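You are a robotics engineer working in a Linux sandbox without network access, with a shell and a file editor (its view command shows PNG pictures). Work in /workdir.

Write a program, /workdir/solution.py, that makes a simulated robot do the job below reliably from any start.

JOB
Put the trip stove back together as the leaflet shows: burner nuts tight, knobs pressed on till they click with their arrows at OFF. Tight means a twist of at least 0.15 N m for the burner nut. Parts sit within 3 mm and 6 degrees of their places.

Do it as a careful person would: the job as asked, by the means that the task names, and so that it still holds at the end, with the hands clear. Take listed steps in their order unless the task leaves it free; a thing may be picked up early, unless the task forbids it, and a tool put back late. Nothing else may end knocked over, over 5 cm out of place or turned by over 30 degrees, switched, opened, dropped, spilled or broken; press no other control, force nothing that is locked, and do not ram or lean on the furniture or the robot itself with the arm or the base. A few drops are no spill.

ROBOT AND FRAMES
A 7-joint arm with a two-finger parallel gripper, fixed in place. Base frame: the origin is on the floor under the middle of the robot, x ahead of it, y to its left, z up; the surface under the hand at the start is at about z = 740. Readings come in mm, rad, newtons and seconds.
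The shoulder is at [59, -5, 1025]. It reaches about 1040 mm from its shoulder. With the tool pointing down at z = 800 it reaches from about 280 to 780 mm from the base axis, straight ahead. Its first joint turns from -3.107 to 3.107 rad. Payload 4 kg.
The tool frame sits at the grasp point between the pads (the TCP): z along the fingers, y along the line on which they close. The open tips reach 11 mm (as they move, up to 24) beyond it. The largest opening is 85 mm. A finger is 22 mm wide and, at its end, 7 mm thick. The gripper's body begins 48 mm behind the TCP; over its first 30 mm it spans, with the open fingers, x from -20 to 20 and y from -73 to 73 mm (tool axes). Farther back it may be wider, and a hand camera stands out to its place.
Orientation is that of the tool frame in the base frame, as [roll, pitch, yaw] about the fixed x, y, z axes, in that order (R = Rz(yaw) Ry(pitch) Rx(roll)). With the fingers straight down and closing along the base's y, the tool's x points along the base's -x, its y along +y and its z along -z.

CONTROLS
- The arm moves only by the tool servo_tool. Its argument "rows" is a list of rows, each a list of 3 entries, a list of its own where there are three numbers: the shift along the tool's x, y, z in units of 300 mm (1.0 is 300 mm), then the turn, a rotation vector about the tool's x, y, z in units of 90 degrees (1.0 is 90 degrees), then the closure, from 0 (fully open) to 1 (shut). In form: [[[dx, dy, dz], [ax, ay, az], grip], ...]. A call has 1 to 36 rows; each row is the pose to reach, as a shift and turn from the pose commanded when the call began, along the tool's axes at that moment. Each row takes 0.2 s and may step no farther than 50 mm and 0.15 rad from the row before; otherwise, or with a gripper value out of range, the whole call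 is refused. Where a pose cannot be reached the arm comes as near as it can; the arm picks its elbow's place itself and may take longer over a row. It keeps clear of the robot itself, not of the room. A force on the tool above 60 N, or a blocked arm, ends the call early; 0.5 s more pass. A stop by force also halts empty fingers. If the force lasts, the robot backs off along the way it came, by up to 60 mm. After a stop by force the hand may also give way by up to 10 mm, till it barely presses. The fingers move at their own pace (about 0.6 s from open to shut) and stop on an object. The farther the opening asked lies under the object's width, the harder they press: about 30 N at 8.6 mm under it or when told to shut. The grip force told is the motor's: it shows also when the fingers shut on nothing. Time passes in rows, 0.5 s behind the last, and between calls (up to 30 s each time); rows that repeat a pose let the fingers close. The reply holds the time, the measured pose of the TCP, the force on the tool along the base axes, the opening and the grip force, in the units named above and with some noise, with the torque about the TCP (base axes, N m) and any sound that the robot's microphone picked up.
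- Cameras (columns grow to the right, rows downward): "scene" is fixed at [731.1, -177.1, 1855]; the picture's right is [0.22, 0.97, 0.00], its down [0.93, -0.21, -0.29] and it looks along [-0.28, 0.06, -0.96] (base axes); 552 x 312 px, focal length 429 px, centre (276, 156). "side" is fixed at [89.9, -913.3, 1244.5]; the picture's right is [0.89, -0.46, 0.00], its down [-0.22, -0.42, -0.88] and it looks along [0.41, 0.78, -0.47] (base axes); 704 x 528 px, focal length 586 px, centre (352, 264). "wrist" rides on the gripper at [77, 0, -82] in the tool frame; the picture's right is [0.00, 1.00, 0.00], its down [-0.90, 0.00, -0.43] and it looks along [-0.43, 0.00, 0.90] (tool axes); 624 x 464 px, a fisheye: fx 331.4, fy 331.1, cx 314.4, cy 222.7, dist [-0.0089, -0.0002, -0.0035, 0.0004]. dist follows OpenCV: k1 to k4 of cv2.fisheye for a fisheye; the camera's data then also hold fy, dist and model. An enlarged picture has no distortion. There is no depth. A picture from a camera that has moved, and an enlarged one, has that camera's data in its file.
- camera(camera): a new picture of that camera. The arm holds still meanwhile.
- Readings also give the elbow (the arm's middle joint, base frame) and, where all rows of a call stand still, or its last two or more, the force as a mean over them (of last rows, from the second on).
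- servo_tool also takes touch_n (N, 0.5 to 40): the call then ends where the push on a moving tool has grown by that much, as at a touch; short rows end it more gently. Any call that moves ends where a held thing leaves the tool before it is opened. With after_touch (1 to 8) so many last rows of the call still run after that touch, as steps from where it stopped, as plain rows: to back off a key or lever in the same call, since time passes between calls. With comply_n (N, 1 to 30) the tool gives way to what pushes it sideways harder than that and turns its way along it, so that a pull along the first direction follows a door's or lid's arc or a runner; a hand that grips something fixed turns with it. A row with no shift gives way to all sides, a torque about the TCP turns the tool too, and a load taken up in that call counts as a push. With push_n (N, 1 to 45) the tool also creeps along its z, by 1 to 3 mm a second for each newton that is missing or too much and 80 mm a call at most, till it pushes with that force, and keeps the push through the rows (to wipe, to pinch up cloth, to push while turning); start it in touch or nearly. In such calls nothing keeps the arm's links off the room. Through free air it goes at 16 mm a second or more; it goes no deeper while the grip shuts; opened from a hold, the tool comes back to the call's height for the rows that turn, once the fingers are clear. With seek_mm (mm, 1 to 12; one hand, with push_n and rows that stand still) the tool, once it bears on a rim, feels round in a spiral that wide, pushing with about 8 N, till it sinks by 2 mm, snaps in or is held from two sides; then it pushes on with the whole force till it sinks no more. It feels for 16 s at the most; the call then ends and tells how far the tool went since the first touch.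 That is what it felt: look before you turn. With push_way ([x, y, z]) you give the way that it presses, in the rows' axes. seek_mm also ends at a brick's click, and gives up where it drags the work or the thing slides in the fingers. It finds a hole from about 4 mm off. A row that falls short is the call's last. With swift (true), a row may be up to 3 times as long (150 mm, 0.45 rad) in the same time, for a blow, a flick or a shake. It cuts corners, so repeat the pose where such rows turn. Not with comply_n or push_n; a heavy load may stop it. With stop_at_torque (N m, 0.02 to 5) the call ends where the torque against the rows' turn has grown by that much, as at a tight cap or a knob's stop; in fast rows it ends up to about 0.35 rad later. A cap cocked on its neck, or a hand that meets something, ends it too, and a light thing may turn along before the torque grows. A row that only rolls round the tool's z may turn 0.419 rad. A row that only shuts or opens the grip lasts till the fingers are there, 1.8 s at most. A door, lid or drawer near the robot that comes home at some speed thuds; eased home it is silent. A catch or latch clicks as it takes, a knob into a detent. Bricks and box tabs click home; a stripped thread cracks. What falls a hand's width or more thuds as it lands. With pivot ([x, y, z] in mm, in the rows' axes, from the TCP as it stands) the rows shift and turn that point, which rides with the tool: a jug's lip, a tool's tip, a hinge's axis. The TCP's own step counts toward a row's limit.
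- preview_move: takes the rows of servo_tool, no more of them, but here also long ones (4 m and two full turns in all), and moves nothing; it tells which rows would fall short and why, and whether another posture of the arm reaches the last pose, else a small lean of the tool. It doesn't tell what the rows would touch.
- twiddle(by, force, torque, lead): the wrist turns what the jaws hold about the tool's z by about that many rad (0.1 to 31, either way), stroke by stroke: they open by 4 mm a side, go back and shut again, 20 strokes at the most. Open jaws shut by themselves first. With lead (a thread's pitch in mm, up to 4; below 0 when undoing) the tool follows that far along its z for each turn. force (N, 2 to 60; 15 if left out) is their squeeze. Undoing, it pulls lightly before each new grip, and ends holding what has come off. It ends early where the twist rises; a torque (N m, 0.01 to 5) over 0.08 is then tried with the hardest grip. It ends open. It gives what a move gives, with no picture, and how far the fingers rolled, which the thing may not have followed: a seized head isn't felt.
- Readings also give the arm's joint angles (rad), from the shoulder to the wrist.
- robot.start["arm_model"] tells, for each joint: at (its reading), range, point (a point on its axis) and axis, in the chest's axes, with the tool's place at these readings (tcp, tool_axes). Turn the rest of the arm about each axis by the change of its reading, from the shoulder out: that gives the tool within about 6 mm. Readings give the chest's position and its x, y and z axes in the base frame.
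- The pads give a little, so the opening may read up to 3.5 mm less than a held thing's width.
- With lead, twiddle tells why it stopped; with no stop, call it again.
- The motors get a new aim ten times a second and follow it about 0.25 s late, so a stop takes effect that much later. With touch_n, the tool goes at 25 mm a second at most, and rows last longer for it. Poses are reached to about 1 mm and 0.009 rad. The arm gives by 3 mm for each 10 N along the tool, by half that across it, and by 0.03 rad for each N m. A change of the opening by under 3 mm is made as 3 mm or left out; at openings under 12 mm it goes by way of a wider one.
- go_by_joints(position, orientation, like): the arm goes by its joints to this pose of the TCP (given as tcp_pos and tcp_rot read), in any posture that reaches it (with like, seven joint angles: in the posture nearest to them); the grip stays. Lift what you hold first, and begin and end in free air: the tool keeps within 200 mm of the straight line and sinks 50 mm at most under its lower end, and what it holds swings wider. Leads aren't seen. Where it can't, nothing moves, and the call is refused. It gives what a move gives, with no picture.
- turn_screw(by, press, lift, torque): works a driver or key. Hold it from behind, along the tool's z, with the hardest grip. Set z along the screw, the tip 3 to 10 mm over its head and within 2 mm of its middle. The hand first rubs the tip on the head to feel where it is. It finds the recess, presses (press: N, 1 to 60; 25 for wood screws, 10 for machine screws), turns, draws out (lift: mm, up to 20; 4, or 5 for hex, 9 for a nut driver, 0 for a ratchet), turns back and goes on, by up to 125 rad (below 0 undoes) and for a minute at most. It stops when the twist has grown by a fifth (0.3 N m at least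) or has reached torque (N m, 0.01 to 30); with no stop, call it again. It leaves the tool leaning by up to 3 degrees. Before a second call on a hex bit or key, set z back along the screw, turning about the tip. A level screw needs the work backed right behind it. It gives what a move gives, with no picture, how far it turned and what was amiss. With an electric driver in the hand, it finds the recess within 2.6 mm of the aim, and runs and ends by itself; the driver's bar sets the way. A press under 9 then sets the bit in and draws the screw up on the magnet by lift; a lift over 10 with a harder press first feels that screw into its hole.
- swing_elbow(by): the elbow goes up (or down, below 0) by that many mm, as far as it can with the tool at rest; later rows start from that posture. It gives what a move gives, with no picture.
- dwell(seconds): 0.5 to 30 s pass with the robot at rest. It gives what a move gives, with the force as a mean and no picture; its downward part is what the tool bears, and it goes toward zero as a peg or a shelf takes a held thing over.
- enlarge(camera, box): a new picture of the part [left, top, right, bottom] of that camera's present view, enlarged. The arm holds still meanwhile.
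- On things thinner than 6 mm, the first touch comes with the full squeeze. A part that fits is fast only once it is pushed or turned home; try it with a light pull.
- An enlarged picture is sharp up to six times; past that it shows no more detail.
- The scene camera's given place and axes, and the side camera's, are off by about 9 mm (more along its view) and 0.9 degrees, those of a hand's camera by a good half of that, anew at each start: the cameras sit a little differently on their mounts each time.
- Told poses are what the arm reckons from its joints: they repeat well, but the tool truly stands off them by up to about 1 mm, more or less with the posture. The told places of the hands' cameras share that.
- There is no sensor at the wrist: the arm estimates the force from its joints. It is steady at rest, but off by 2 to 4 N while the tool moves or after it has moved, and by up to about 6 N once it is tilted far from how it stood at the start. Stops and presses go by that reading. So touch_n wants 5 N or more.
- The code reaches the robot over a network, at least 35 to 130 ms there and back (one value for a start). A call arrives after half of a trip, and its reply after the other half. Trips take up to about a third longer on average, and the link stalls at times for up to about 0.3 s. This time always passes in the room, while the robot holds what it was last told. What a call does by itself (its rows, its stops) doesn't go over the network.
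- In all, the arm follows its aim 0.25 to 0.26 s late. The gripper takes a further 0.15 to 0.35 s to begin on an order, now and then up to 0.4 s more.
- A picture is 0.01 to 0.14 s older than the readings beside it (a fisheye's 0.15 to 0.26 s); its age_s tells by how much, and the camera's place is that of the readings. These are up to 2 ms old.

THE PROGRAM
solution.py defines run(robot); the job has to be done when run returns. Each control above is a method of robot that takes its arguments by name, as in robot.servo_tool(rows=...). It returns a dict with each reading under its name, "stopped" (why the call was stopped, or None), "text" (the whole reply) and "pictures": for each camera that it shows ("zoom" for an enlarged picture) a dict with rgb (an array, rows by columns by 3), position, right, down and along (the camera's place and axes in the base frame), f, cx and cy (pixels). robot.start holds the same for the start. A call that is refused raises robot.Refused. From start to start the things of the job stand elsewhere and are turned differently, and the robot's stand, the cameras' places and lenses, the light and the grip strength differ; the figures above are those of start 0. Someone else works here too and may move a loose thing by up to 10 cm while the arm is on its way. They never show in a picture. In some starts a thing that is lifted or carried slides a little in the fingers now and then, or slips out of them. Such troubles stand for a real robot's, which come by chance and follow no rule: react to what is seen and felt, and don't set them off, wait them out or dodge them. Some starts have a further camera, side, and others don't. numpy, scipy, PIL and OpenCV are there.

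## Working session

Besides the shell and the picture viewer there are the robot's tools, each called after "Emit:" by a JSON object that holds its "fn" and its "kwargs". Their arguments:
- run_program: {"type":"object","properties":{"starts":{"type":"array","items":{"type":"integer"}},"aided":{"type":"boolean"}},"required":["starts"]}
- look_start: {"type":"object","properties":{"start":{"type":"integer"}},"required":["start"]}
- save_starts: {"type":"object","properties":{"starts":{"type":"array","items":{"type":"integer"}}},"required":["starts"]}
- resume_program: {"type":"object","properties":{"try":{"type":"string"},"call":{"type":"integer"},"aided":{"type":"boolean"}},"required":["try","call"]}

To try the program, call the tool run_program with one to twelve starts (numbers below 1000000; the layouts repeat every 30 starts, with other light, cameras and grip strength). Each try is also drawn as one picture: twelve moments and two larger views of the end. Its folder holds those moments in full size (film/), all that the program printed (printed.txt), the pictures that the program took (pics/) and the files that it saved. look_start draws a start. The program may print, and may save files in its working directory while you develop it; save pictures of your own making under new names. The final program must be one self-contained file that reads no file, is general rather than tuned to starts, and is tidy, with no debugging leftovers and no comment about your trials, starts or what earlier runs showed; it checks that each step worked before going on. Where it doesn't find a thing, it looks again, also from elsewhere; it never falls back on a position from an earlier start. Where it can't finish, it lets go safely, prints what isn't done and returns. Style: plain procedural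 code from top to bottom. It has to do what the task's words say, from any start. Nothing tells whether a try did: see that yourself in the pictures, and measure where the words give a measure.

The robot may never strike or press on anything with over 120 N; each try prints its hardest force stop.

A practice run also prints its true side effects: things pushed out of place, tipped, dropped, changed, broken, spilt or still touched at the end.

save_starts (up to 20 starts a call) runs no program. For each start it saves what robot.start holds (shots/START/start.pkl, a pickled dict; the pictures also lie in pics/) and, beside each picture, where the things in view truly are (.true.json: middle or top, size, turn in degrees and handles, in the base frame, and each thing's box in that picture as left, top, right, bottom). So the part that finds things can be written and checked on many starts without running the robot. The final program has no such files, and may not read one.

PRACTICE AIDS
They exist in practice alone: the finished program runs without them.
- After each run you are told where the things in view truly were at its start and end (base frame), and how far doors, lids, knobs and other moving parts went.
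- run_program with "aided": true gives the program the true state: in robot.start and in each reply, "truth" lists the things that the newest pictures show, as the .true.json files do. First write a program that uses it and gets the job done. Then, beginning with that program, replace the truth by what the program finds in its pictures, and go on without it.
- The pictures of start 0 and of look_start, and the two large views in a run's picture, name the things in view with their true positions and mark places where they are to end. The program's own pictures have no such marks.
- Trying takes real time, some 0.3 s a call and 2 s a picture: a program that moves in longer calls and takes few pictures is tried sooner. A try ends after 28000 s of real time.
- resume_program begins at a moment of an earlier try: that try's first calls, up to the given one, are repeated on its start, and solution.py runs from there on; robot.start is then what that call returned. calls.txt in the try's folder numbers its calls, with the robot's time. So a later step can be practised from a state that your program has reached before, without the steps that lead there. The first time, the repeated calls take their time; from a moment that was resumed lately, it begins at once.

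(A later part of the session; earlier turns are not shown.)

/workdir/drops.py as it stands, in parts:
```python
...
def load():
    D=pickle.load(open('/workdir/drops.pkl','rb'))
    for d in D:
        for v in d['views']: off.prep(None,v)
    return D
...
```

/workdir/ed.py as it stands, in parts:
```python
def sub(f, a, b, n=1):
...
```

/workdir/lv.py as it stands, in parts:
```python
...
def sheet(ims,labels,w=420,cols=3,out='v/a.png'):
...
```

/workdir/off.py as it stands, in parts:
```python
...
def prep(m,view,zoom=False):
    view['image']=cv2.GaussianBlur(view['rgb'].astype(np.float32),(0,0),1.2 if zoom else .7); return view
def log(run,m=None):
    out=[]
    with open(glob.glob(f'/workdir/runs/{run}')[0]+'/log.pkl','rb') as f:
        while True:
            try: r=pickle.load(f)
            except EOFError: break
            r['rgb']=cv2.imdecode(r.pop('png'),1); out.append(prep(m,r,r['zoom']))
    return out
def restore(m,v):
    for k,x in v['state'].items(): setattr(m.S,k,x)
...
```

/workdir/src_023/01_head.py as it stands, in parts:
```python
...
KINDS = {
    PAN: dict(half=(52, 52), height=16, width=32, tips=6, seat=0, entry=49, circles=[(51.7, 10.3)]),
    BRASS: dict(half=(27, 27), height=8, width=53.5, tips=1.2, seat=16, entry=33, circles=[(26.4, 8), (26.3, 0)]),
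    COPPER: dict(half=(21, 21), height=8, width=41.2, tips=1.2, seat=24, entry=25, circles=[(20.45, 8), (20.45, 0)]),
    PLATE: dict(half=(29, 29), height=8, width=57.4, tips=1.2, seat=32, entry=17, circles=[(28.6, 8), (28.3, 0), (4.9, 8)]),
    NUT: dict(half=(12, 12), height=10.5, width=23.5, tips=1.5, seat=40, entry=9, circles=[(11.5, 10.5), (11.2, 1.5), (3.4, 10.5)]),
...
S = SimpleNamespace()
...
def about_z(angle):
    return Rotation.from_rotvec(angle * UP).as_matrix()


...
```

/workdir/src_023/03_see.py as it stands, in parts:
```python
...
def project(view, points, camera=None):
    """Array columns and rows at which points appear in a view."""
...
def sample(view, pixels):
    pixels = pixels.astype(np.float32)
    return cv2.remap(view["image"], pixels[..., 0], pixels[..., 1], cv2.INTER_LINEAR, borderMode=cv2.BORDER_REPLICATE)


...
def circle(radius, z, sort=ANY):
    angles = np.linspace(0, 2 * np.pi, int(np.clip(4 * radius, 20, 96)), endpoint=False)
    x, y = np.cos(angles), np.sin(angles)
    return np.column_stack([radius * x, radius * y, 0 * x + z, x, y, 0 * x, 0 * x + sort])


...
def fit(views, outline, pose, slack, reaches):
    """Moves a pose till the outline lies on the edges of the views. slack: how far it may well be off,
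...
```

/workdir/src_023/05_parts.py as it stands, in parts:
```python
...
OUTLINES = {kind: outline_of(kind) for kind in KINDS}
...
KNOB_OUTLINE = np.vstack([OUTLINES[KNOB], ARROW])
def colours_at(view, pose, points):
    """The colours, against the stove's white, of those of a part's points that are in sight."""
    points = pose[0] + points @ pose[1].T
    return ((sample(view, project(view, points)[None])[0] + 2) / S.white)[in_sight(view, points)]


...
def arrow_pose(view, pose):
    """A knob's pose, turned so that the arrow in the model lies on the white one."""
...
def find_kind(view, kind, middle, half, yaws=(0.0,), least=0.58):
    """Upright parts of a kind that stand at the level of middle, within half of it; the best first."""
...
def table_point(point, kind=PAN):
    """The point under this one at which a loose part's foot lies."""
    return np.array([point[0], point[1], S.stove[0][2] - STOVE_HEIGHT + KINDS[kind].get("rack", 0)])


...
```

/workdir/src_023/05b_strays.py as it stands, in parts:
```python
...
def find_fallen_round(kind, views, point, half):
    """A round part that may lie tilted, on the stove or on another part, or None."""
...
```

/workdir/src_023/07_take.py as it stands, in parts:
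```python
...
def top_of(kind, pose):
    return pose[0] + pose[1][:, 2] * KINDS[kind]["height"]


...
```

```bash
cd /workdir; cat drops.py; cat src/t6.py src/t5.py; ls runs | sed 's/_start.*//' | sort | uniq -c; nproc; df -h /workdir | tail -1
```

```text
import off,glob,os,pickle,numpy as np,cv2
M=off.load()
NAME={M.PAN:'pan',M.BRASS:'brass',M.COPPER:'copper',M.PLATE:'plate',M.BAR:'bar',M.SCREEN:'screen'}
def build():
    out=[]
    for run in sorted(glob.glob('runs/021_*')):
        L=off.log(os.path.basename(run))
        idx=[i for i,v in enumerate(L) if v['tag']=='dropped']
        for n in range(0,len(idx),3):
            V=[L[i] for i in idx[n:n+3]]
            kind,point,origin,k=V[0]['state']['dropped']
            before=L[idx[n]-1]['truth']; t=None
            if kind in NAME:
                seen={tuple(x['centre']):x for v in V+L[idx[n]+3:idx[n]+4] for x in v['truth'] if NAME[kind] in x['name']}
                others=[x for v in L[:idx[n]] for x in v['truth'] if NAME[kind] in x['name'] and np.linalg.norm(np.array(x['centre'][:2])-origin[0][:2])>12]
                c=[x for x in seen.values() if not any(np.linalg.norm(np.array(x['centre'])-o['centre'])<4 for o in others)]
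                t=min(c,key=lambda x:np.linalg.norm(np.array(x['centre'][:2])-point[:2])) if c else None
            for v in V: v.pop('image')
            out.append(dict(run=os.path.basename(run)[9:],kind=kind,point=point,origin=origin,k=k,views=V,truth=t))
    pickle.dump(out,open('drops.pkl','wb'))
def load():
    D=pickle.load(open('/workdir/drops.pkl','rb'))
    for d in D:
        for v in d['views']: off.prep(None,v)
    return D
if __name__=='__main__':
    build(); D=load()
    print(D[0]['truth'])
    for kind in NAME:
        print(kind,' '.join('%s/%d'%((d['truth']['tilt'],d['truth']['centre'][2]-740) if d['truth'] else ('?',0)) for d in D if d['kind']==kind))
_follow = follow
DROP = []
def follow(poses, **options):
    if DROP and len(poses) > 6 and not options:
        k, width = DROP.pop()
        k = min(k, len(poses) - 3)
        batch = poses[:k + 3]
        origin, axes = S.aim
        rows = [[list((p - origin) @ axes / 300), list(Rotation.from_matrix(axes.T @ a).as_rotvec() / (np.pi / 2)),
                 S.closure if i < k else 1 - (width + 9) / FULL_OPENING] for i, (p, a) in enumerate(batch)]
        S.now = S.robot.servo_tool(rows=rows)
        S.closure = rows[-1][2]
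        S.aim = batch[-1]
        say("DROP", k)
        return False
    return _follow(poses, **options)
_insert = insert
TRIED = set()
def insert(held):
    n = len(S.mounted)
    rng = np.random.default_rng(n + int(abs(S.robot.start["pictures"]["wrist"]["rgb"].astype(int).sum())))
    if n not in TRIED and dev_drop(n, held["kind"], rng):
        TRIED.add(n)
        DROP.append((int(rng.integers(2, 12)), KINDS[held["kind"]]["width"]))
    return _insert(held)
def dev_drop(n, kind, rng):
    return n in (1, 2)
def dev_steps(s):
    return s[:2] + s[12:13]
_follow = follow
DROP = []
def follow(poses, **options):
    if DROP and len(poses) > 4:
        k, width = DROP.pop()
        k = min(k, len(poses) - 3)
        batch = poses[:k + 3]
        origin, axes = S.aim
        rows = [[list((p - origin) @ axes / 300), list(Rotation.from_matrix(axes.T @ a).as_rotvec() / (np.pi / 2)),
                 S.closure if i < k else 1 - (width + 9) / FULL_OPENING] for i, (p, a) in enumerate(batch)]
        S.now = S.robot.servo_tool(rows=rows)
        S.closure = rows[-1][2]
        S.aim = batch[-1]
        return False
    return _follow(poses, **options)

def dropped(point):
    for side in (0, -100, 100):
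        pose = viewpoint(point, 270)
        travel((pose[0] + side * pose[1][:, 1], pose[1]))
        look()

def run(robot):
    begin(robot)
    rng = np.random.default_rng(int(abs(robot.start["pictures"]["wrist"]["rgb"].astype(int).sum())))
    views = find_stove()
    S.leaflet = (on_stove(0, 140, -STOVE_HEIGHT), S.stove[1]), 330
    find_leaflet(views + survey(list(KINDS)))
    s = steps()
    for n in (0, 1, 2, 4, 6, 7, 8, 9, 10, 11, 3, 5, 16, 12, 13, 19):
        kind, (x, y, turn) = s[n]
        place = on_stove(x, y, KINDS[kind]["seat"]), S.stove[1] @ about_z(turn)
        if not any(p["kind"] == kind for p in S.loose):
            continue
        found = approach(kind, place, [])
        if found is None:
            continue
        part, plan = found
        S.held = grasp(part, plan)
        if S.held is None:
            continue
        k = int(rng.integers(0, 8) if "rack" in KINDS[kind] else rng.choice([2, 2, 6, 5, 6, 4, 6, 2, 13, 8, 3, 10]))
        DROP.append((k, KINDS[kind]["width"]))
        travel(lifted(carrying(plan[3], S.held["grip"]), KINDS[kind]["entry"] + depth_of(kind) + 8), S.held)
        pause()
        point = tool_pose()[0]
        rise(40)
        S.closure = 0.0
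        S.dropped = kind, point, plan[2], k
        say("DROP", kind, k, point, plan[2][0])
        known = [dict(p) for p in S.loose]
        dropped(table_point(point) + 40 * UP)
      1 003
      1 004
      1 005
      1 006
      1 007
      1 008
      1 009
      6 011
      4 012
      6 013
     12 014
      1 015
     10 016
      2 017
      2 018
     10 019
     12 020
     12 021
      8 022
     12 023
2
/dev/vda        252G   11G   71G  13% /
```

```bash
cd /workdir && grep -E "LOST|STUCK|NOT SEATED|ASTRAY|FALLEN|HEARD.*(thud|fall)|MOVED" runs/023_start*/say.txt | cut -c1-200; cat lint.py
```

```text
runs/023_start1002/say.txt:[ 228.9] NOT SEATED copper ring
runs/023_start1003/say.txt:[  74.2] LOST drip pan None
runs/023_start1003/say.txt:[  99.4] FALLEN drip pan [-315.62 -199.8   -55.03] tilt 1 score 0.72 True
runs/023_start1003/say.txt:[ 166.2] HEARD servo_tool : thud
runs/023_start1003/say.txt:[ 171.7] LOST brass ring None
runs/023_start1003/say.txt:[ 195.9] FALLEN brass ring [-238.7  -127.93  -55.32] tilt 2 score 0.96 True
runs/023_start1003/say.txt:[ 321.1] in hand burner plate [ 1.82  0.58 -0.  ] 0.51 [ 0.92  0.52 -2.67] -3.4 0.81 MOVED
runs/023_start1005/say.txt:[  81.2] LOST drip pan None
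runs/023_start1005/say.txt:[ 107.5] FALLEN drip pan [-141.07  -67.18    8.79] tilt 13 score 0.81 False
runs/023_start1005/say.txt:[ 114.5] grasp drip pan short -0.4  lean -0.00 open 48 FALLEN
runs/023_start1005/say.txt:[ 151.6] FALLEN drip pan [-320.24 -139.13  -55.22] tilt 3 score 0.84 True
runs/023_start1005/say.txt:[ 344.4] LOST burner plate None
runs/023_start1005/say.txt:[ 370.0] FALLEN burner plate [ 131.48 -206.52  -54.25] tilt 1 score 0.88 True
runs/023_start1005/say.txt:[1047.1] NOT SEATED grate bar
runs/023_start1007/say.txt:[  78.5] in hand drip pan [ 0.05  0.08 -0.  ] 0.63 [-2.27  0.19 -2.65] 1.3 0.74 MOVED
runs/023_start1007/say.txt:[ 108.1] in hand drip pan [ 0.01 -0.38  0.  ] 0.63 [-2.42 -0.34 -2.56] 1.2 0.76 MOVED
runs/023_start1008/say.txt:[  91.8] in hand drip pan [ 0.78  0.25 -0.  ] 0.32 [-0.59  1.05 -4.35] 0.7 0.82 MOVED
runs/023_start1008/say.txt:[ 923.1] NOT SEATED grate bar
runs/023_start1009/say.txt:[ 274.7] LOST burner plate None
runs/023_start1009/say.txt:[ 297.5] FALLEN burner plate [ -90.69 -184.81  -54.96] tilt 1 score 0.88 True
runs/023_start1009/say.txt:[ 962.5] NOT SEATED grate bar
runs/023_start1010/say.txt:[ 219.6] in hand copper ring [1.   0.43 0.  ] 0.56 [-0.24  0.36 -2.82] -0.9 0.94 MOVED
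runs/023_start1010/say.txt:[ 835.2] NOT SEATED grate bar
import ast,sys,builtins,symtable
src=open(sys.argv[1] if len(sys.argv)>1 else 'solution.py').read()
top=symtable.symtable(src,'s','exec')
defined={s.get_name() for s in top.get_symbols() if s.is_assigned() or s.is_imported() or s.is_namespace()}
used=set()
def walk(t):
    for s in t.get_symbols():
        if s.is_referenced() and (s.is_global() or t is top): used.add(s.get_name())
        if t is not top and s.is_local() and not s.is_referenced() and s.get_name() not in('_',) and not any(s.get_name() in [f.get_name() for f in c.get_symbols() if f.is_free()] for c in t.get_children()): print('unused local',t.get_name(),s.get_name())
    for c in t.get_children(): walk(c)
walk(top)
print('undefined',[n for n in used-defined if not hasattr(builtins,n)]); print('unused',defined-used)
print('long',[i+1 for i,l in enumerate(src.split('\n')) if len(l)>125 and 'say(' not in l])
```

```bash
cd /workdir && grep -E "stood|unsure" runs/023_start*/say.txt | cut -c1-170; grep -c "caught up" runs/023_start*/say.txt; python3 - <<'E'
import pickle
D=pickle.load(open('drops.pkl','rb'))
for kind in ('drip pan','brass ring','copper ring','burner plate','grate bar','windscreen'):
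    print(kind,' '.join('%s/%d(k%d)'%((d['truth']['tilt'],d['truth']['centre'][2]-740,d['k']) if d['truth'] else ('?',0,d['k'])) for d in D if d['kind']==kind))
E
```

```text
runs/023_start1002/say.txt:[1038.4] stood gap 4.9 [-7.63 -0.   88.89] [-7.63 -0.   83.66] 2.8
runs/023_start1003/say.txt:[  72.3] unsure drip pan 0.0 21.8
runs/023_start1003/say.txt:[  73.2] unsure drip pan 0.0 21.6
runs/023_start1003/say.txt:[ 169.8] unsure brass ring 30.7 2.7
runs/023_start1003/say.txt:[ 170.7] unsure brass ring 0.0 22.0
runs/023_start1005/say.txt:[  79.2] unsure drip pan 0.0 29.0
runs/023_start1005/say.txt:[  80.2] unsure drip pan 0.0 29.1
runs/023_start1005/say.txt:[ 342.4] unsure burner plate 46.0 2.2
runs/023_start1005/say.txt:[ 343.4] unsure burner plate 0.0 32.8
runs/023_start1007/say.txt:[1086.1] stood gap 4.7 [ 2.7   0.   83.88] [ 3.18  0.   83.42] 2.7
runs/023_start1009/say.txt:[ 272.8] unsure burner plate 0.0 33.4
runs/023_start1009/say.txt:[ 273.8] unsure burner plate 0.0 33.4
runs/023_start1000/say.txt:2
runs/023_start1001/say.txt:2
runs/023_start1002/say.txt:2
runs/023_start1003/say.txt:2
runs/023_start1004/say.txt:2
runs/023_start1005/say.txt:2
runs/023_start1006/say.txt:2
runs/023_start1007/say.txt:9
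runs/023_start1008/say.txt:2
runs/023_start1009/say.txt:2
runs/023_start1010/say.txt:2
runs/023_start1011/say.txt:2
drip pan 0/8(k6) 0/8(k5) 0/8(k2) 0/8(k4) 0/8(k2) 0/8(k2) 0/8(k6) 0/8(k4) 0/63(k13) 0/8(k2) 0/63(k13) 10/75(k10) 0/8(k6) 0/8(k6) 0/63(k8) 0/8(k6) 0/8(k4) 0/8(k5) 0/8(k4) 0/8(k13) 0/8(k5) 8/14(k8) 0/8(k5)
brass ring 0/4(k2) 0/4(k3) 17/11(k6) 0/4(k8) 0/4(k6) 0/4(k2) 0/4(k2) 0/4(k5) 0/4(k4) 0/4(k4) 0/4(k2) 0/4(k8) 15/11(k6) 0/4(k4) 0/4(k6) 0/4(k3) 0/15(k13) 0/4(k2) 0/4(k2) 0/15(k10) 0/59(k13) 16/11(k10)
copper ring 0/4(k6) 0/4(k8) 161/11(k8) 0/4(k4) 0/4(k6) 0/4(k3) 0/12(k6) 180/4(k8) 0/4(k5) 0/4(k5) 0/4(k2) 0/4(k4) 180/4(k8) 180/4(k5) 0/4(k5) 0/4(k6) 0/4(k2) 0/4(k6) 0/4(k2) 0/4(k6) 0/4(k8) 0/59(k10)
burner plate 0/4(k2) 0/59(k10) 17/67(k6) 0/4(k2) 0/59(k5) 0/4(k2) 0/90(k13) 0/4(k3) 0/4(k3) 0/4(k2) 0/4(k2) 0/4(k6) 13/65(k6) 0/4(k6) 0/4(k2) 0/4(k2) 15/66(k6) 168/10(k8) 0/59(k5) 14/66(k13) 0/4(k3) 0/4(k2)
grate bar 106/13(k4) 102/14(k7) 0/39(k1) 7/40(k0) 98/14(k4) 100/27(k4) 0/39(k1) 87/23(k1) 87/37(k7) 180/31(k4) 0/39(k2) 8/40(k2) 8/40(k3) 90/60(k6) 95/46(k3) 90/36(k5) 6/40(k1) 8/40(k1) 10/32(k6) 180/31(k4) 80/9(k6) 90/13(k6) 90/5(k1) 90/13(k6)
windscreen 26/57(k7) 34/58(k3) 91/6(k0) 61/53(k3) 89/42(k1) 1/62(k0) 25/71(k2) 5/62(k6) 53/110(k7) 10/75(k6) 33/54(k6) 30/75(k1) 5/62(k4) 49/44(k1) 5/62(k0) 5/62(k3) 19/59(k3) 5/62(k5) 46/46(k0) 5/62(k3) 1/62(k1) 89/41(k5) 42/60(k3)
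```

```bash
cd /workdir && cat off.py lv.py ed.py x28.py; ls runs/023_start1003; head -c 600 runs/023_start1003/calls.txt
```

```text
import glob,pickle,cv2,numpy as np,types,sys
def load(extra=''):
    m=types.ModuleType('sol'); exec(compile(''.join(open(f).read() for f in sorted(glob.glob('/workdir/src/0*.py')))+extra,'sol','exec'),m.__dict__); return m
def prep(m,view,zoom=False):
    view['image']=cv2.GaussianBlur(view['rgb'].astype(np.float32),(0,0),1.2 if zoom else .7); return view
def log(run,m=None):
    out=[]
    with open(glob.glob(f'/workdir/runs/{run}')[0]+'/log.pkl','rb') as f:
        while True:
            try: r=pickle.load(f)
            except EOFError: break
            r['rgb']=cv2.imdecode(r.pop('png'),1); out.append(prep(m,r,r['zoom']))
    return out
def restore(m,v):
    for k,x in v['state'].items(): setattr(m.S,k,x)
np.set_printoptions(precision=2,suppress=True,linewidth=200)
import off,sys,cv2,numpy as np
def sheet(ims,labels,w=420,cols=3,out='v/a.png'):
    T=[]
    for im,l in zip(ims,labels):
        s=w/max(im.shape[:2]); t=cv2.resize(im,None,fx=s,fy=s,interpolation=cv2.INTER_AREA); t=np.ascontiguousarray(t)
        cv2.putText(t,l,(3,14),0,0.45,(255,255,0),1); T.append(t)
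    H=max(t.shape[0] for t in T)
    T=[np.pad(t,((0,H-t.shape[0]),(0,w-t.shape[1]),(0,0))) for t in T]
    while len(T)%cols: T.append(T[0]*0)
    cv2.imwrite(out,np.vstack([np.hstack(T[i:i+cols]) for i in range(0,len(T),cols)])[...,::-1])
if __name__=='__main__':
    L=off.log(sys.argv[1]); 
    if len(sys.argv)==2:
        print(' '.join('%d:%s@%.0f'%(i,v['tag'][:6],v['t']) for i,v in enumerate(L))); sys.exit()
    if sys.argv[2]=='t': idx=[i for i,v in enumerate(L) if float(sys.argv[3])<=v['t']<=float(sys.argv[4])]
    else: idx=[int(a) for a in sys.argv[2:]]
    sheet([L[i]['rgb'] for i in idx],['%d %s %.0f'%(i,L[i]['tag'],L[i]['t']) for i in idx],w=420 if len(idx)<=9 else 320,cols=3 if len(idx)<=9 else 4)
def sub(f, a, b, n=1):
    f='/workdir/src/'+f
    import glob
    f=glob.glob(f+'*')[0] if not f.endswith('.py') else f
    s=open(f).read()
    assert a in s, (f,a)
    s=s.replace(a,b) if n==0 else s.replace(a,b,n)
    open(f,'w').write(s)
import drops,off,lv,sys,numpy as np,cv2
M=drops.M; D=drops.load()
ims,ls=[],[]
for i in map(int,sys.argv[1:]):
    d=D[i]
    for v in d['views'][:3]:
        off.restore(M,v); t=d['truth']
        c=np.array(t['centre']) if t else M.table_point(d['point'])
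        u=M.project(v,c); h=70 if t else 330; ims.append(cv2.resize(cv2.getRectSubPix(v['rgb'],(h,h),tuple(map(float,u))),(200,200),interpolation=cv2.INTER_CUBIC)); ls.append('%d %s t%s'%(i,d['kind'][:6],t and t['tilt']))
lv.sheet(ims,ls,w=200,cols=6)
calls.pkl
calls.txt
film
film.png
log.pkl
pics
printed.txt
say.txt
solution.py
1 1.3 s servo_tool
2 9.6 s go_by_joints
3 10.5 s servo_tool
4 10.6 s camera
5 12.8 s servo_tool
6 12.9 s camera
7 16.3 s servo_tool
8 16.3 s camera
9 19.7 s servo_tool
10 19.8 s camera
11 23.1 s servo_tool
12 23.2 s camera
13 26.8 s servo_tool
14 26.8 s camera
15 31.4 s servo_tool
16 31.4 s camera
17 38.1 s servo_tool
18 38.1 s camera
19 47.1 s servo_tool
20 47.2 s camera
21 53.1 s servo_tool
22 53.1 s camera
23 57.0 s servo_tool
24 57.0 s camera
25 63.6 s servo_tool
26 63.6 s enlarge
27 65.1 s servo_tool
28 65.8 s servo_tool
29 66.6 s servo_tool
30 67.3 s servo_tool
31 67.3 s enlarge
32 69.0 
```

```bash
cd /workdir && cat x26.py; cat x27.py
```

```text
import os
os.environ['OMP_NUM_THREADS']=os.environ['OPENBLAS_NUM_THREADS']='1'
import drops,off,lv,sys,numpy as np,cv2,time
from multiprocessing import Pool
cv2.setNumThreads(1)
M=drops.M; D=drops.load()
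def one(i):
    d=D[i]; V=d['views']; off.restore(M,V[0]); kind=d['kind']
    M.S.loose=list(M.S.loose)
    prev=[e for e in D[:i] if e['run']==d['run'] and e['kind']==kind and e['truth']]
    for e in prev: M.S.loose.append(dict(kind=kind,pose=(np.array(e['truth']['centre'])-M.UP*M.KINDS[kind]['height']/2,M.about_z(np.radians(e['truth']['yaw'])))))
    t=time.time()
    if kind==M.BAR: p=M.find_fallen_bar(V,d['point'],150)
    elif kind==M.SCREEN: p=M.find_fallen_screen(V,d['point'],150)
    else: p=M.find_fallen_round(kind,V,d['point'],200)
    sc,pose=(p['score'],p['pose']) if p else (0,None)
    if p: kind=p['kind']
    t=time.time()-t
    v=V[0]; big=kind not in M.ROUND
    c=M.middle_of(kind,pose) if pose else M.table_point(d['point'])
    u=M.project(v,c); h=125 if big else 50 if kind!=M.PAN else 80; z=200/(2*h)
    im=cv2.resize(cv2.getRectSubPix(v['rgb'],(2*h,2*h),tuple(map(float,u))),(200,200))
    txt='%d none'%i
    if pose:
        pts=np.array([[x,0,57] for x in range(-78,79,13)]+[[x,0,k] for x in(-70,70) for k in range(0,50,12)]) if kind==M.BAR else np.array([[x,0,k] for x in range(-90,91,10) for k in (0,105)]+[[x,0,k] for x in(-90,90) for k in range(0,105,21)]) if kind==M.SCREEN else M.RIMS[kind][::3,:3]
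        for q in M.project(v,pose[0]+pts@pose[1].T): cv2.circle(im,tuple(int(a) for a in (q-u)*z+100),1,(0,255,255),-1)
        tilt=np.degrees(np.arccos(pose[1][2,2]))
        txt='%d %.2f t%.0f z%.0f'%(i,sc,tilt,c[2]-740)
        if kind==M.LYING_BAR: c=c-25.5*pose[1][:,1]; txt+=' L'
        txt+=' v%.1f'%p.get('vol',0)
        if d['truth']: txt+=' | t%d %s'%(d['truth']['tilt'],np.round(c-d['truth']['centre'],1))
    return im,txt,t
idx=[i for i,d in enumerate(D) if any(a in d['kind'] for a in sys.argv[1:])]
with Pool(os.cpu_count()) as p: R=p.map(one,idx,1)
print('; '.join(r[1] for r in R)); print('time',np.mean([r[2] for r in R]))
lv.sheet([r[0] for r in R],[r[1].split('|')[0] for r in R],w=200 if len(R)<=24 else 140,cols=6 if len(R)<=24 else 9)
import drops,off,lv,sys,numpy as np,cv2
M=drops.M; D=drops.load()
ims,ls=[],[]
for i,d in enumerate(D):
    if d['kind']==M.SCREEN:
        v=d['views'][0]; off.restore(M,v); t=d['truth']
        c=np.array(t['centre']) if t else d['point']
        u=M.project(v,c); ims.append(cv2.getRectSubPix(v['rgb'],(330,330),tuple(map(float,u)))); ls.append('%d k%d t%s z%s'%(i,d['k'],t and t['tilt'],t and t['centre'][2]-740))
lv.sheet(ims,ls,w=220,cols=6)
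```

```bash
cd /workdir && python3 x26.py knob nut
```

```text
6 0.79 t5 z4 v0.0; 7 0.79 t4 z5 v0.0; 8 0.84 t2 z12 v0.0; 9 0.81 t4 z11 v0.0; 21 0.74 t7 z60 v0.0; 22 0.80 t6 z60 v0.0; 23 0.64 t44 z75 v0.0; 24 0.77 t7 z12 v0.0; 37 0.73 t11 z4 v0.0; 38 0.75 t13 z61 v0.0; 39 0.72 t7 z11 v0.0; 40 0.69 t1 z12 v0.0; 53 0.77 t6 z60 v0.0; 54 0.81 t1 z13 v0.0; 55 0.82 t2 z12 v0.0; 67 0.87 t4 z5 v0.0; 68 0.88 t1 z60 v0.0; 69 0.75 t3 z67 v0.0; 70 0.81 t3 z67 v0.0; 83 0.79 t5 z5 v0.0; 84 0.87 t1 z4 v0.0; 85 0.82 t3 z12 v0.0; 86 0.84 t1 z11 v0.0; 98 none; 99 none; 100 0.72 t0 z13 v0.0; 101 0.74 t4 z12 v0.0; 112 0.84 t5 z6 v0.0; 113 0.90 t1 z62 v0.0; 114 0.61 t7 z14 v0.0; 115 0.78 t4 z26 v0.0; 127 0.94 t1 z61 v0.0; 128 0.81 t5 z12 v0.0; 129 0.73 t6 z12 v0.0; 142 0.77 t12 z61 v0.0; 143 none; 144 0.84 t1 z23 v0.0; 155 none; 156 0.81 t2 z11 v0.0; 169 0.81 t7 z61 v0.0; 170 0.82 t2 z12 v0.0; 171 0.76 t3 z13 v0.0
time 8.255568998200554
```

View /workdir/v/a.png

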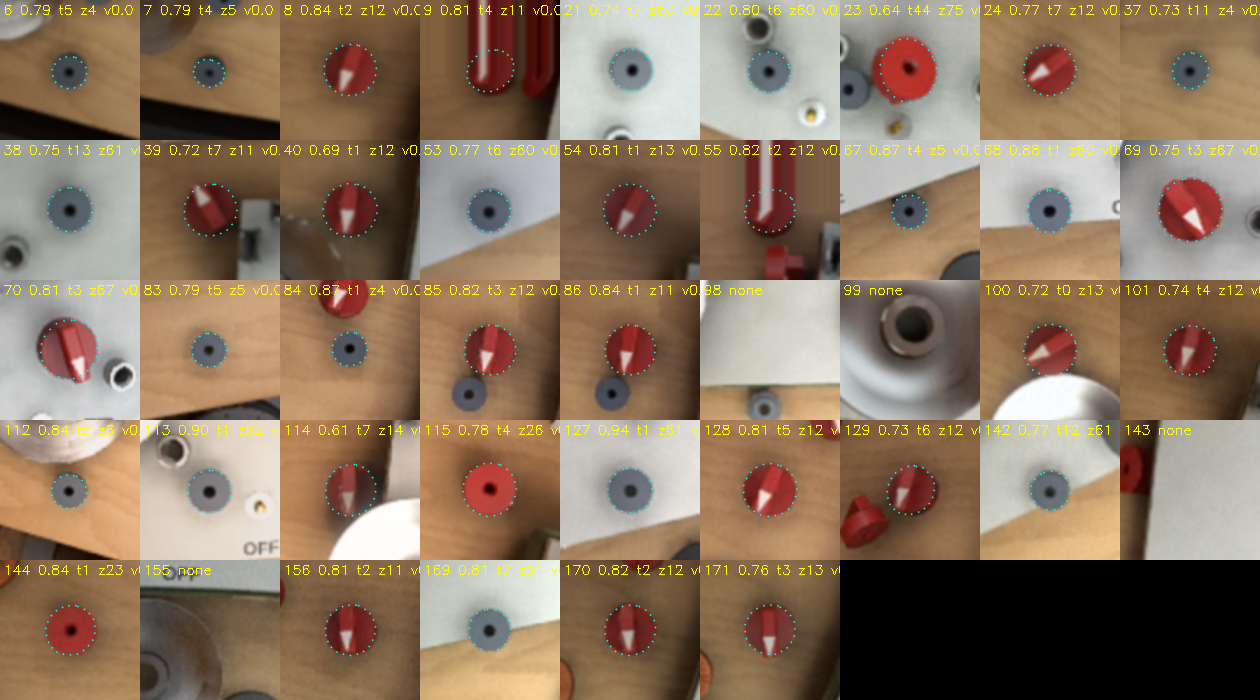

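```bash
cd /workdir && cat > x29.py <<'E'
import off,lv,glob,os,numpy as np,cv2,pickle
M=off.load()
ims,ls,keep=[],[],[]
for run in sorted(glob.glob('runs/023_*')):
    L=off.log(os.path.basename(run))
    for i,v in enumerate(L):
        if v['tag']=='closer_look':
            off.restore(M,v)
            n=len(M.S.mounted)
            kind=M.BRASS if n in(2,3) else M.COPPER if n in(4,5) else M.KNOB if n in (10,11) else None
            if not kind: continue
            f=M.find_kind(v,kind,M.table_point(v['at']),30,least=0.45)
            if not f: continue
            w=dict(v); w.pop('image'); keep.append((run[-4:],kind,w,f[0]['pose']))
            if n in (2,4):
                u=M.project(v,M.top_of(kind,f[0]['pose'])); h=int(v['rgb'].shape[0]*0.42)
                ims.append(cv2.getRectSubPix(v['rgb'],(h,h),tuple(map(float,u)))); ls.append(run[-4:]+' %d'%v['rgb'].shape[0])
pickle.dump(keep,open('close.pkl','wb'))
lv.sheet(ims,ls,w=200,cols=6)
E
python3 x29.py
```

```text
(no output)
```

View /workdir/v/a.png

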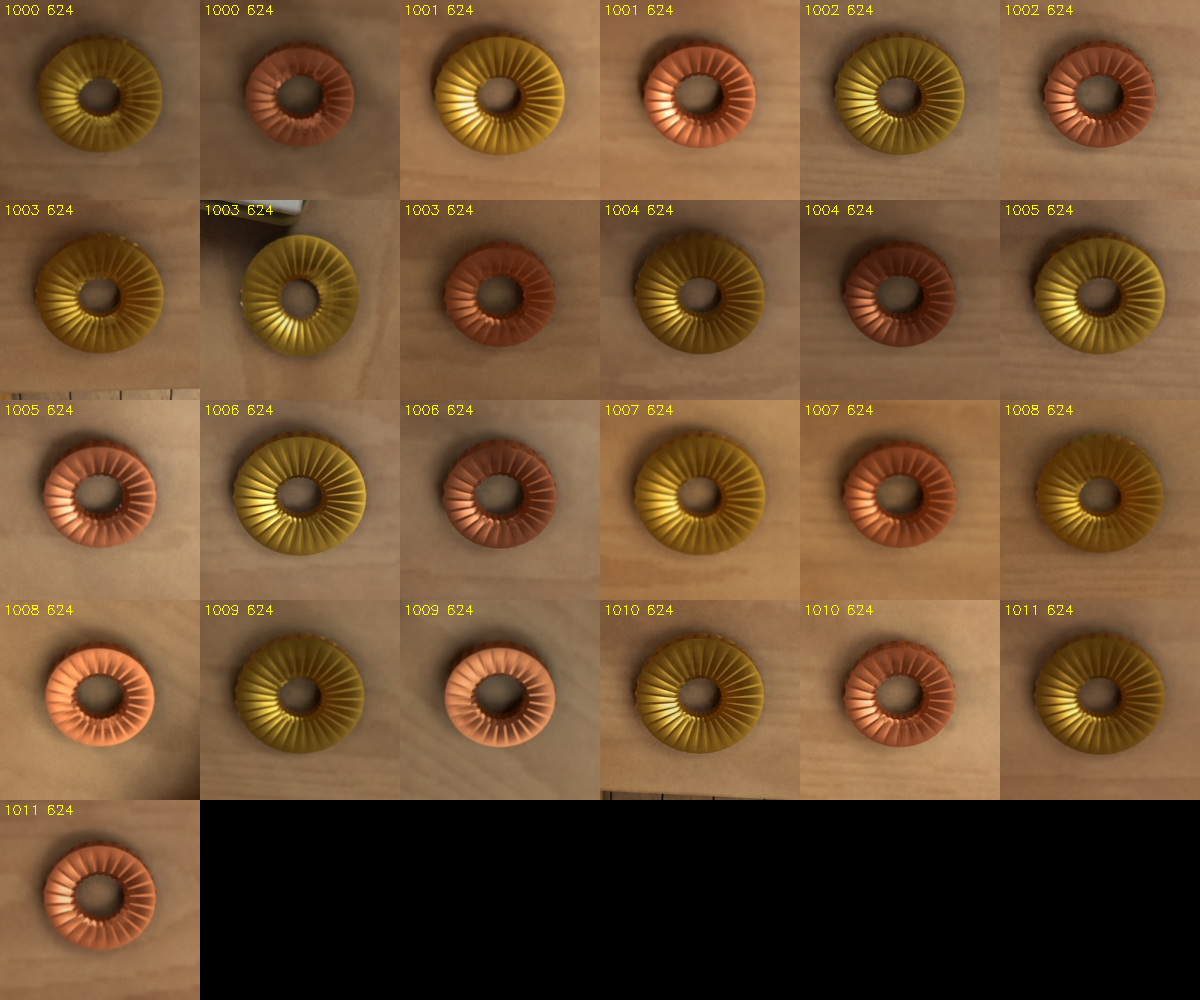

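```bash
cd /workdir && cat > x30.py <<'E'
import off,pickle,numpy as np,drops
M=off.load()
K=pickle.load(open('close.pkl','rb'))
def spec(v,kind,pose):
    R=M.KINDS[kind]['half'][0]
    a=np.linspace(0,2*np.pi,240,endpoint=False)
    pts=np.array([[r*np.cos(a),r*np.sin(a),0*a+8] for r in R*np.array([.65,.72,.8])]).transpose(0,2,1)
    c=np.log(M.sample(v,M.project(v,pose[0]+pts@pose[1].T)).mean((0,2))+10)
    return abs(np.fft.rfft(c))/120
out={}
for run,kind,v,pose in K:
    off.prep(M,v,True); off.restore(M,v)
    if kind==M.KNOB: continue
    s=spec(v,kind,pose); k=s[12:].argmax()+12
    out.setdefault(kind,[]).append('%d:%.3f/%.3f'%(k,s[k],np.median(s[14:45])))
for k in out: print(k,' '.join(out[k]))
D=drops.load()
for kind,N in((M.COPPER,24),(M.BRASS,32)):
  for i,d in enumerate(D):
    if d['kind']==kind and d['truth'] and d['truth']['tilt'] in (0,180):
        r=[]
        for v in d['views']:
            off.restore(M,v); p=np.array(d['truth']['centre'])-4*M.UP
            f=M.fit([v],M.OUTLINES[kind],(p,np.eye(3)),(2,2,0,0,0,0),(2,1)); s=spec(v,kind,f); r.append('%.3f'%s[N])
        print(kind[:3],d['truth']['tilt'],*r,end=' | ')
E
python3 x30.py
```

```text
brass ring 29:0.124/0.002 29:0.119/0.001 29:0.196/0.001 29:0.207/0.001 29:0.201/0.001 29:0.189/0.001 29:0.140/0.002 29:0.147/0.001 29:0.074/0.001 29:0.159/0.001 29:0.185/0.001 29:0.197/0.002 29:0.202/0.001 29:0.217/0.001 29:0.097/0.001 29:0.159/0.001 29:0.143/0.001 29:0.112/0.002 29:0.117/0.001 29:0.165/0.001 29:0.214/0.001 29:0.190/0.001 29:0.203/0.001 29:0.168/0.001 29:0.183/0.001
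copper ring 23:0.102/0.001 23:0.099/0.002 23:0.183/0.001 23:0.183/0.001 23:0.174/0.001 23:0.173/0.001 23:0.105/0.002 23:0.100/0.002 23:0.158/0.001 23:0.150/0.001 23:0.185/0.001 23:0.186/0.001 23:0.178/0.002 23:0.141/0.001 23:0.149/0.001 23:0.158/0.001 23:0.125/0.001 23:0.113/0.002 23:0.143/0.001 23:0.150/0.001 23:0.166/0.001 23:0.177/0.001 23:0.172/0.001 23:0.195/0.001
cop 0 0.004 0.011 0.003 | cop 0 0.008 0.006 0.005 | cop 0 0.004 0.013 0.000 | cop 0 0.002 0.005 0.004 | cop 0 0.006 0.006 0.003 | cop 0 0.006 0.010 0.005 | cop 180 0.000 0.000 0.000 | cop 0 0.010 0.013 0.006 | cop 0 0.013 0.024 0.004 | cop 0 0.009 0.021 0.005 | cop 0 0.008 0.025 0.003 | cop 180 0.000 0.002 0.001 | cop 180 0.001 0.002 0.001 | cop 0 0.017 0.017 0.003 | cop 0 0.008 0.021 0.000 | cop 0 0.006 0.011 0.001 | cop 0 0.007 0.013 0.002 | cop 0 0.016 0.010 0.004 | cop 0 0.014 0.019 0.006 | cop 0 0.007 0.011 0.001 | cop 0 0.019 0.031 0.010 | bra 0 0.001 0.003 0.002 | bra 0 0.001 0.004 0.001 | bra 0 0.006 0.004 0.001 | bra 0 0.003 0.001 0.001 | bra 0 0.001 0.001 0.000 | bra 0 0.006 0.004 0.001 | bra 0 0.004 0.005 0.003 | bra 0 0.006 0.004 0.002 | bra 0 0.004 0.005 0.002 | bra 0 0.006 0.001 0.002 | bra 0 0.004 0.006 0.003 | bra 0 0.003 0.010 0.001 | bra 0 0.007 0.005 0.003 | bra 0 0.001 0.006 0.002 | bra 0 0.004 0.005 0.002 | bra 0 0.004 0.002 0.000 | bra 0 0.002 0.003 0.002 | bra 0 0.004 0.012 0.001 | bra 0 0.003 0.009 0.001 | 
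```

```bash
cd /workdir && python3 - <<'E'
from ed import sub
sub('05_', '''def arrow_pose(view, pose):
    """A knob's pose, turned so that the arrow in the model lies on the white one."""
    def contrast(axes):
        white = colours_at(view, (pose[0], axes), np.array([[-x, y, 24.5] for x in (4, 6, 8, 10) for y in (-1, 0, 1)]))
        red = colours_at(view, (pose[0], axes), np.array([[x, y, 24.5] for x in (1, 5, 9) for y in (-2, 2)]))
        return np.mean(white[:, 1]) - np.mean(red[:, 1]) if len(white) > 6 and len(red) else -1

    axes = max((pose[1] @ about_z(turn) for turn in np.arange(0, 2 * np.pi, 0.07)), key=contrast)
    return fit([view], KNOB_OUTLINE, (pose[0], axes), (1, 1, 0, 0, 0, 0.1), (1.5, 0.8))
''', '''def arrow_pose(view, pose):
    """A knob's pose, turned so that the arrow in the model lies on the white one."""
    def contrast(axes):
        white = colours_at(view, (pose[0], axes), np.array([[-x, y, 24.5] for x in (4, 6, 8, 10) for y in (-1, 0, 1)]))
        red = colours_at(view, (pose[0], axes), np.array([[x, y, 24.5] for x in (1, 5, 9) for y in (-2, 2)]))
        return np.mean(white[:, 1]) - np.mean(red[:, 1]) if len(white) > 6 and len(red) else -1

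    axes = max((pose[1] @ about_z(turn) for turn in np.arange(0, 2 * np.pi, 0.07)), key=contrast)
    return fit([view], KNOB_OUTLINE, (pose[0], axes), (1, 1, 0, 0, 0, 0.1), (1.5, 0.8))
''')
E
cat > x31.py <<'E'
import off,pickle,numpy as np,drops,glob,os
M=off.load()
def white(v,pose):
    c=M.colours_at(v,pose,M.circle(6,24.5)[:,:3])
    return (c[:,1]/c[:,0]).max() if len(c) else -1
K=pickle.load(open('close.pkl','rb'))
r=[]
for run,kind,v,pose in K:
    off.prep(M,v,True); off.restore(M,v)
    if kind==M.KNOB: r.append(white(v,pose))
print(np.array(r))
D=drops.load()
for i in (8,24,39,40,69,70,85,100,101,114,128,156,170,23,115,144):
    d=D[i]; V=d['views']; off.restore(M,V[0])
    p=M.find_fallen_round(M.KNOB,V,d['point'],200)
    print(i,np.array([white(v,p['pose']) for v in V]))
E
python3 x31.py
```

```text
[0.97 0.94 1.   0.98 0.97 0.97 0.98 0.97 0.93 0.97 0.98 0.97 0.95 0.97 0.98 0.99 0.98 0.97 0.98 0.98 0.97 0.99 0.98 0.98 0.97]
8 [0.95 0.95 0.93]
24 [0.95 0.94 0.94]
39 [0.93 0.93 0.91]
40 [0.96 0.95 0.93]
69 [0.98 0.98 0.97]
70 [0.98 0.97 0.98]
85 [0.96 0.96 0.94]
100 [0.95 0.96 0.95]
101 [0.92 0.93 0.91]
114 [0.94 0.92 0.92]
128 [0.96 0.96 0.95]
156 [0.94 0.95 0.93]
170 [0.95 0.96 0.95]
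23 [0.5  1.01 0.36]
115 [0.41 0.39 0.37]
144 [0.35 0.35 0.34]
```

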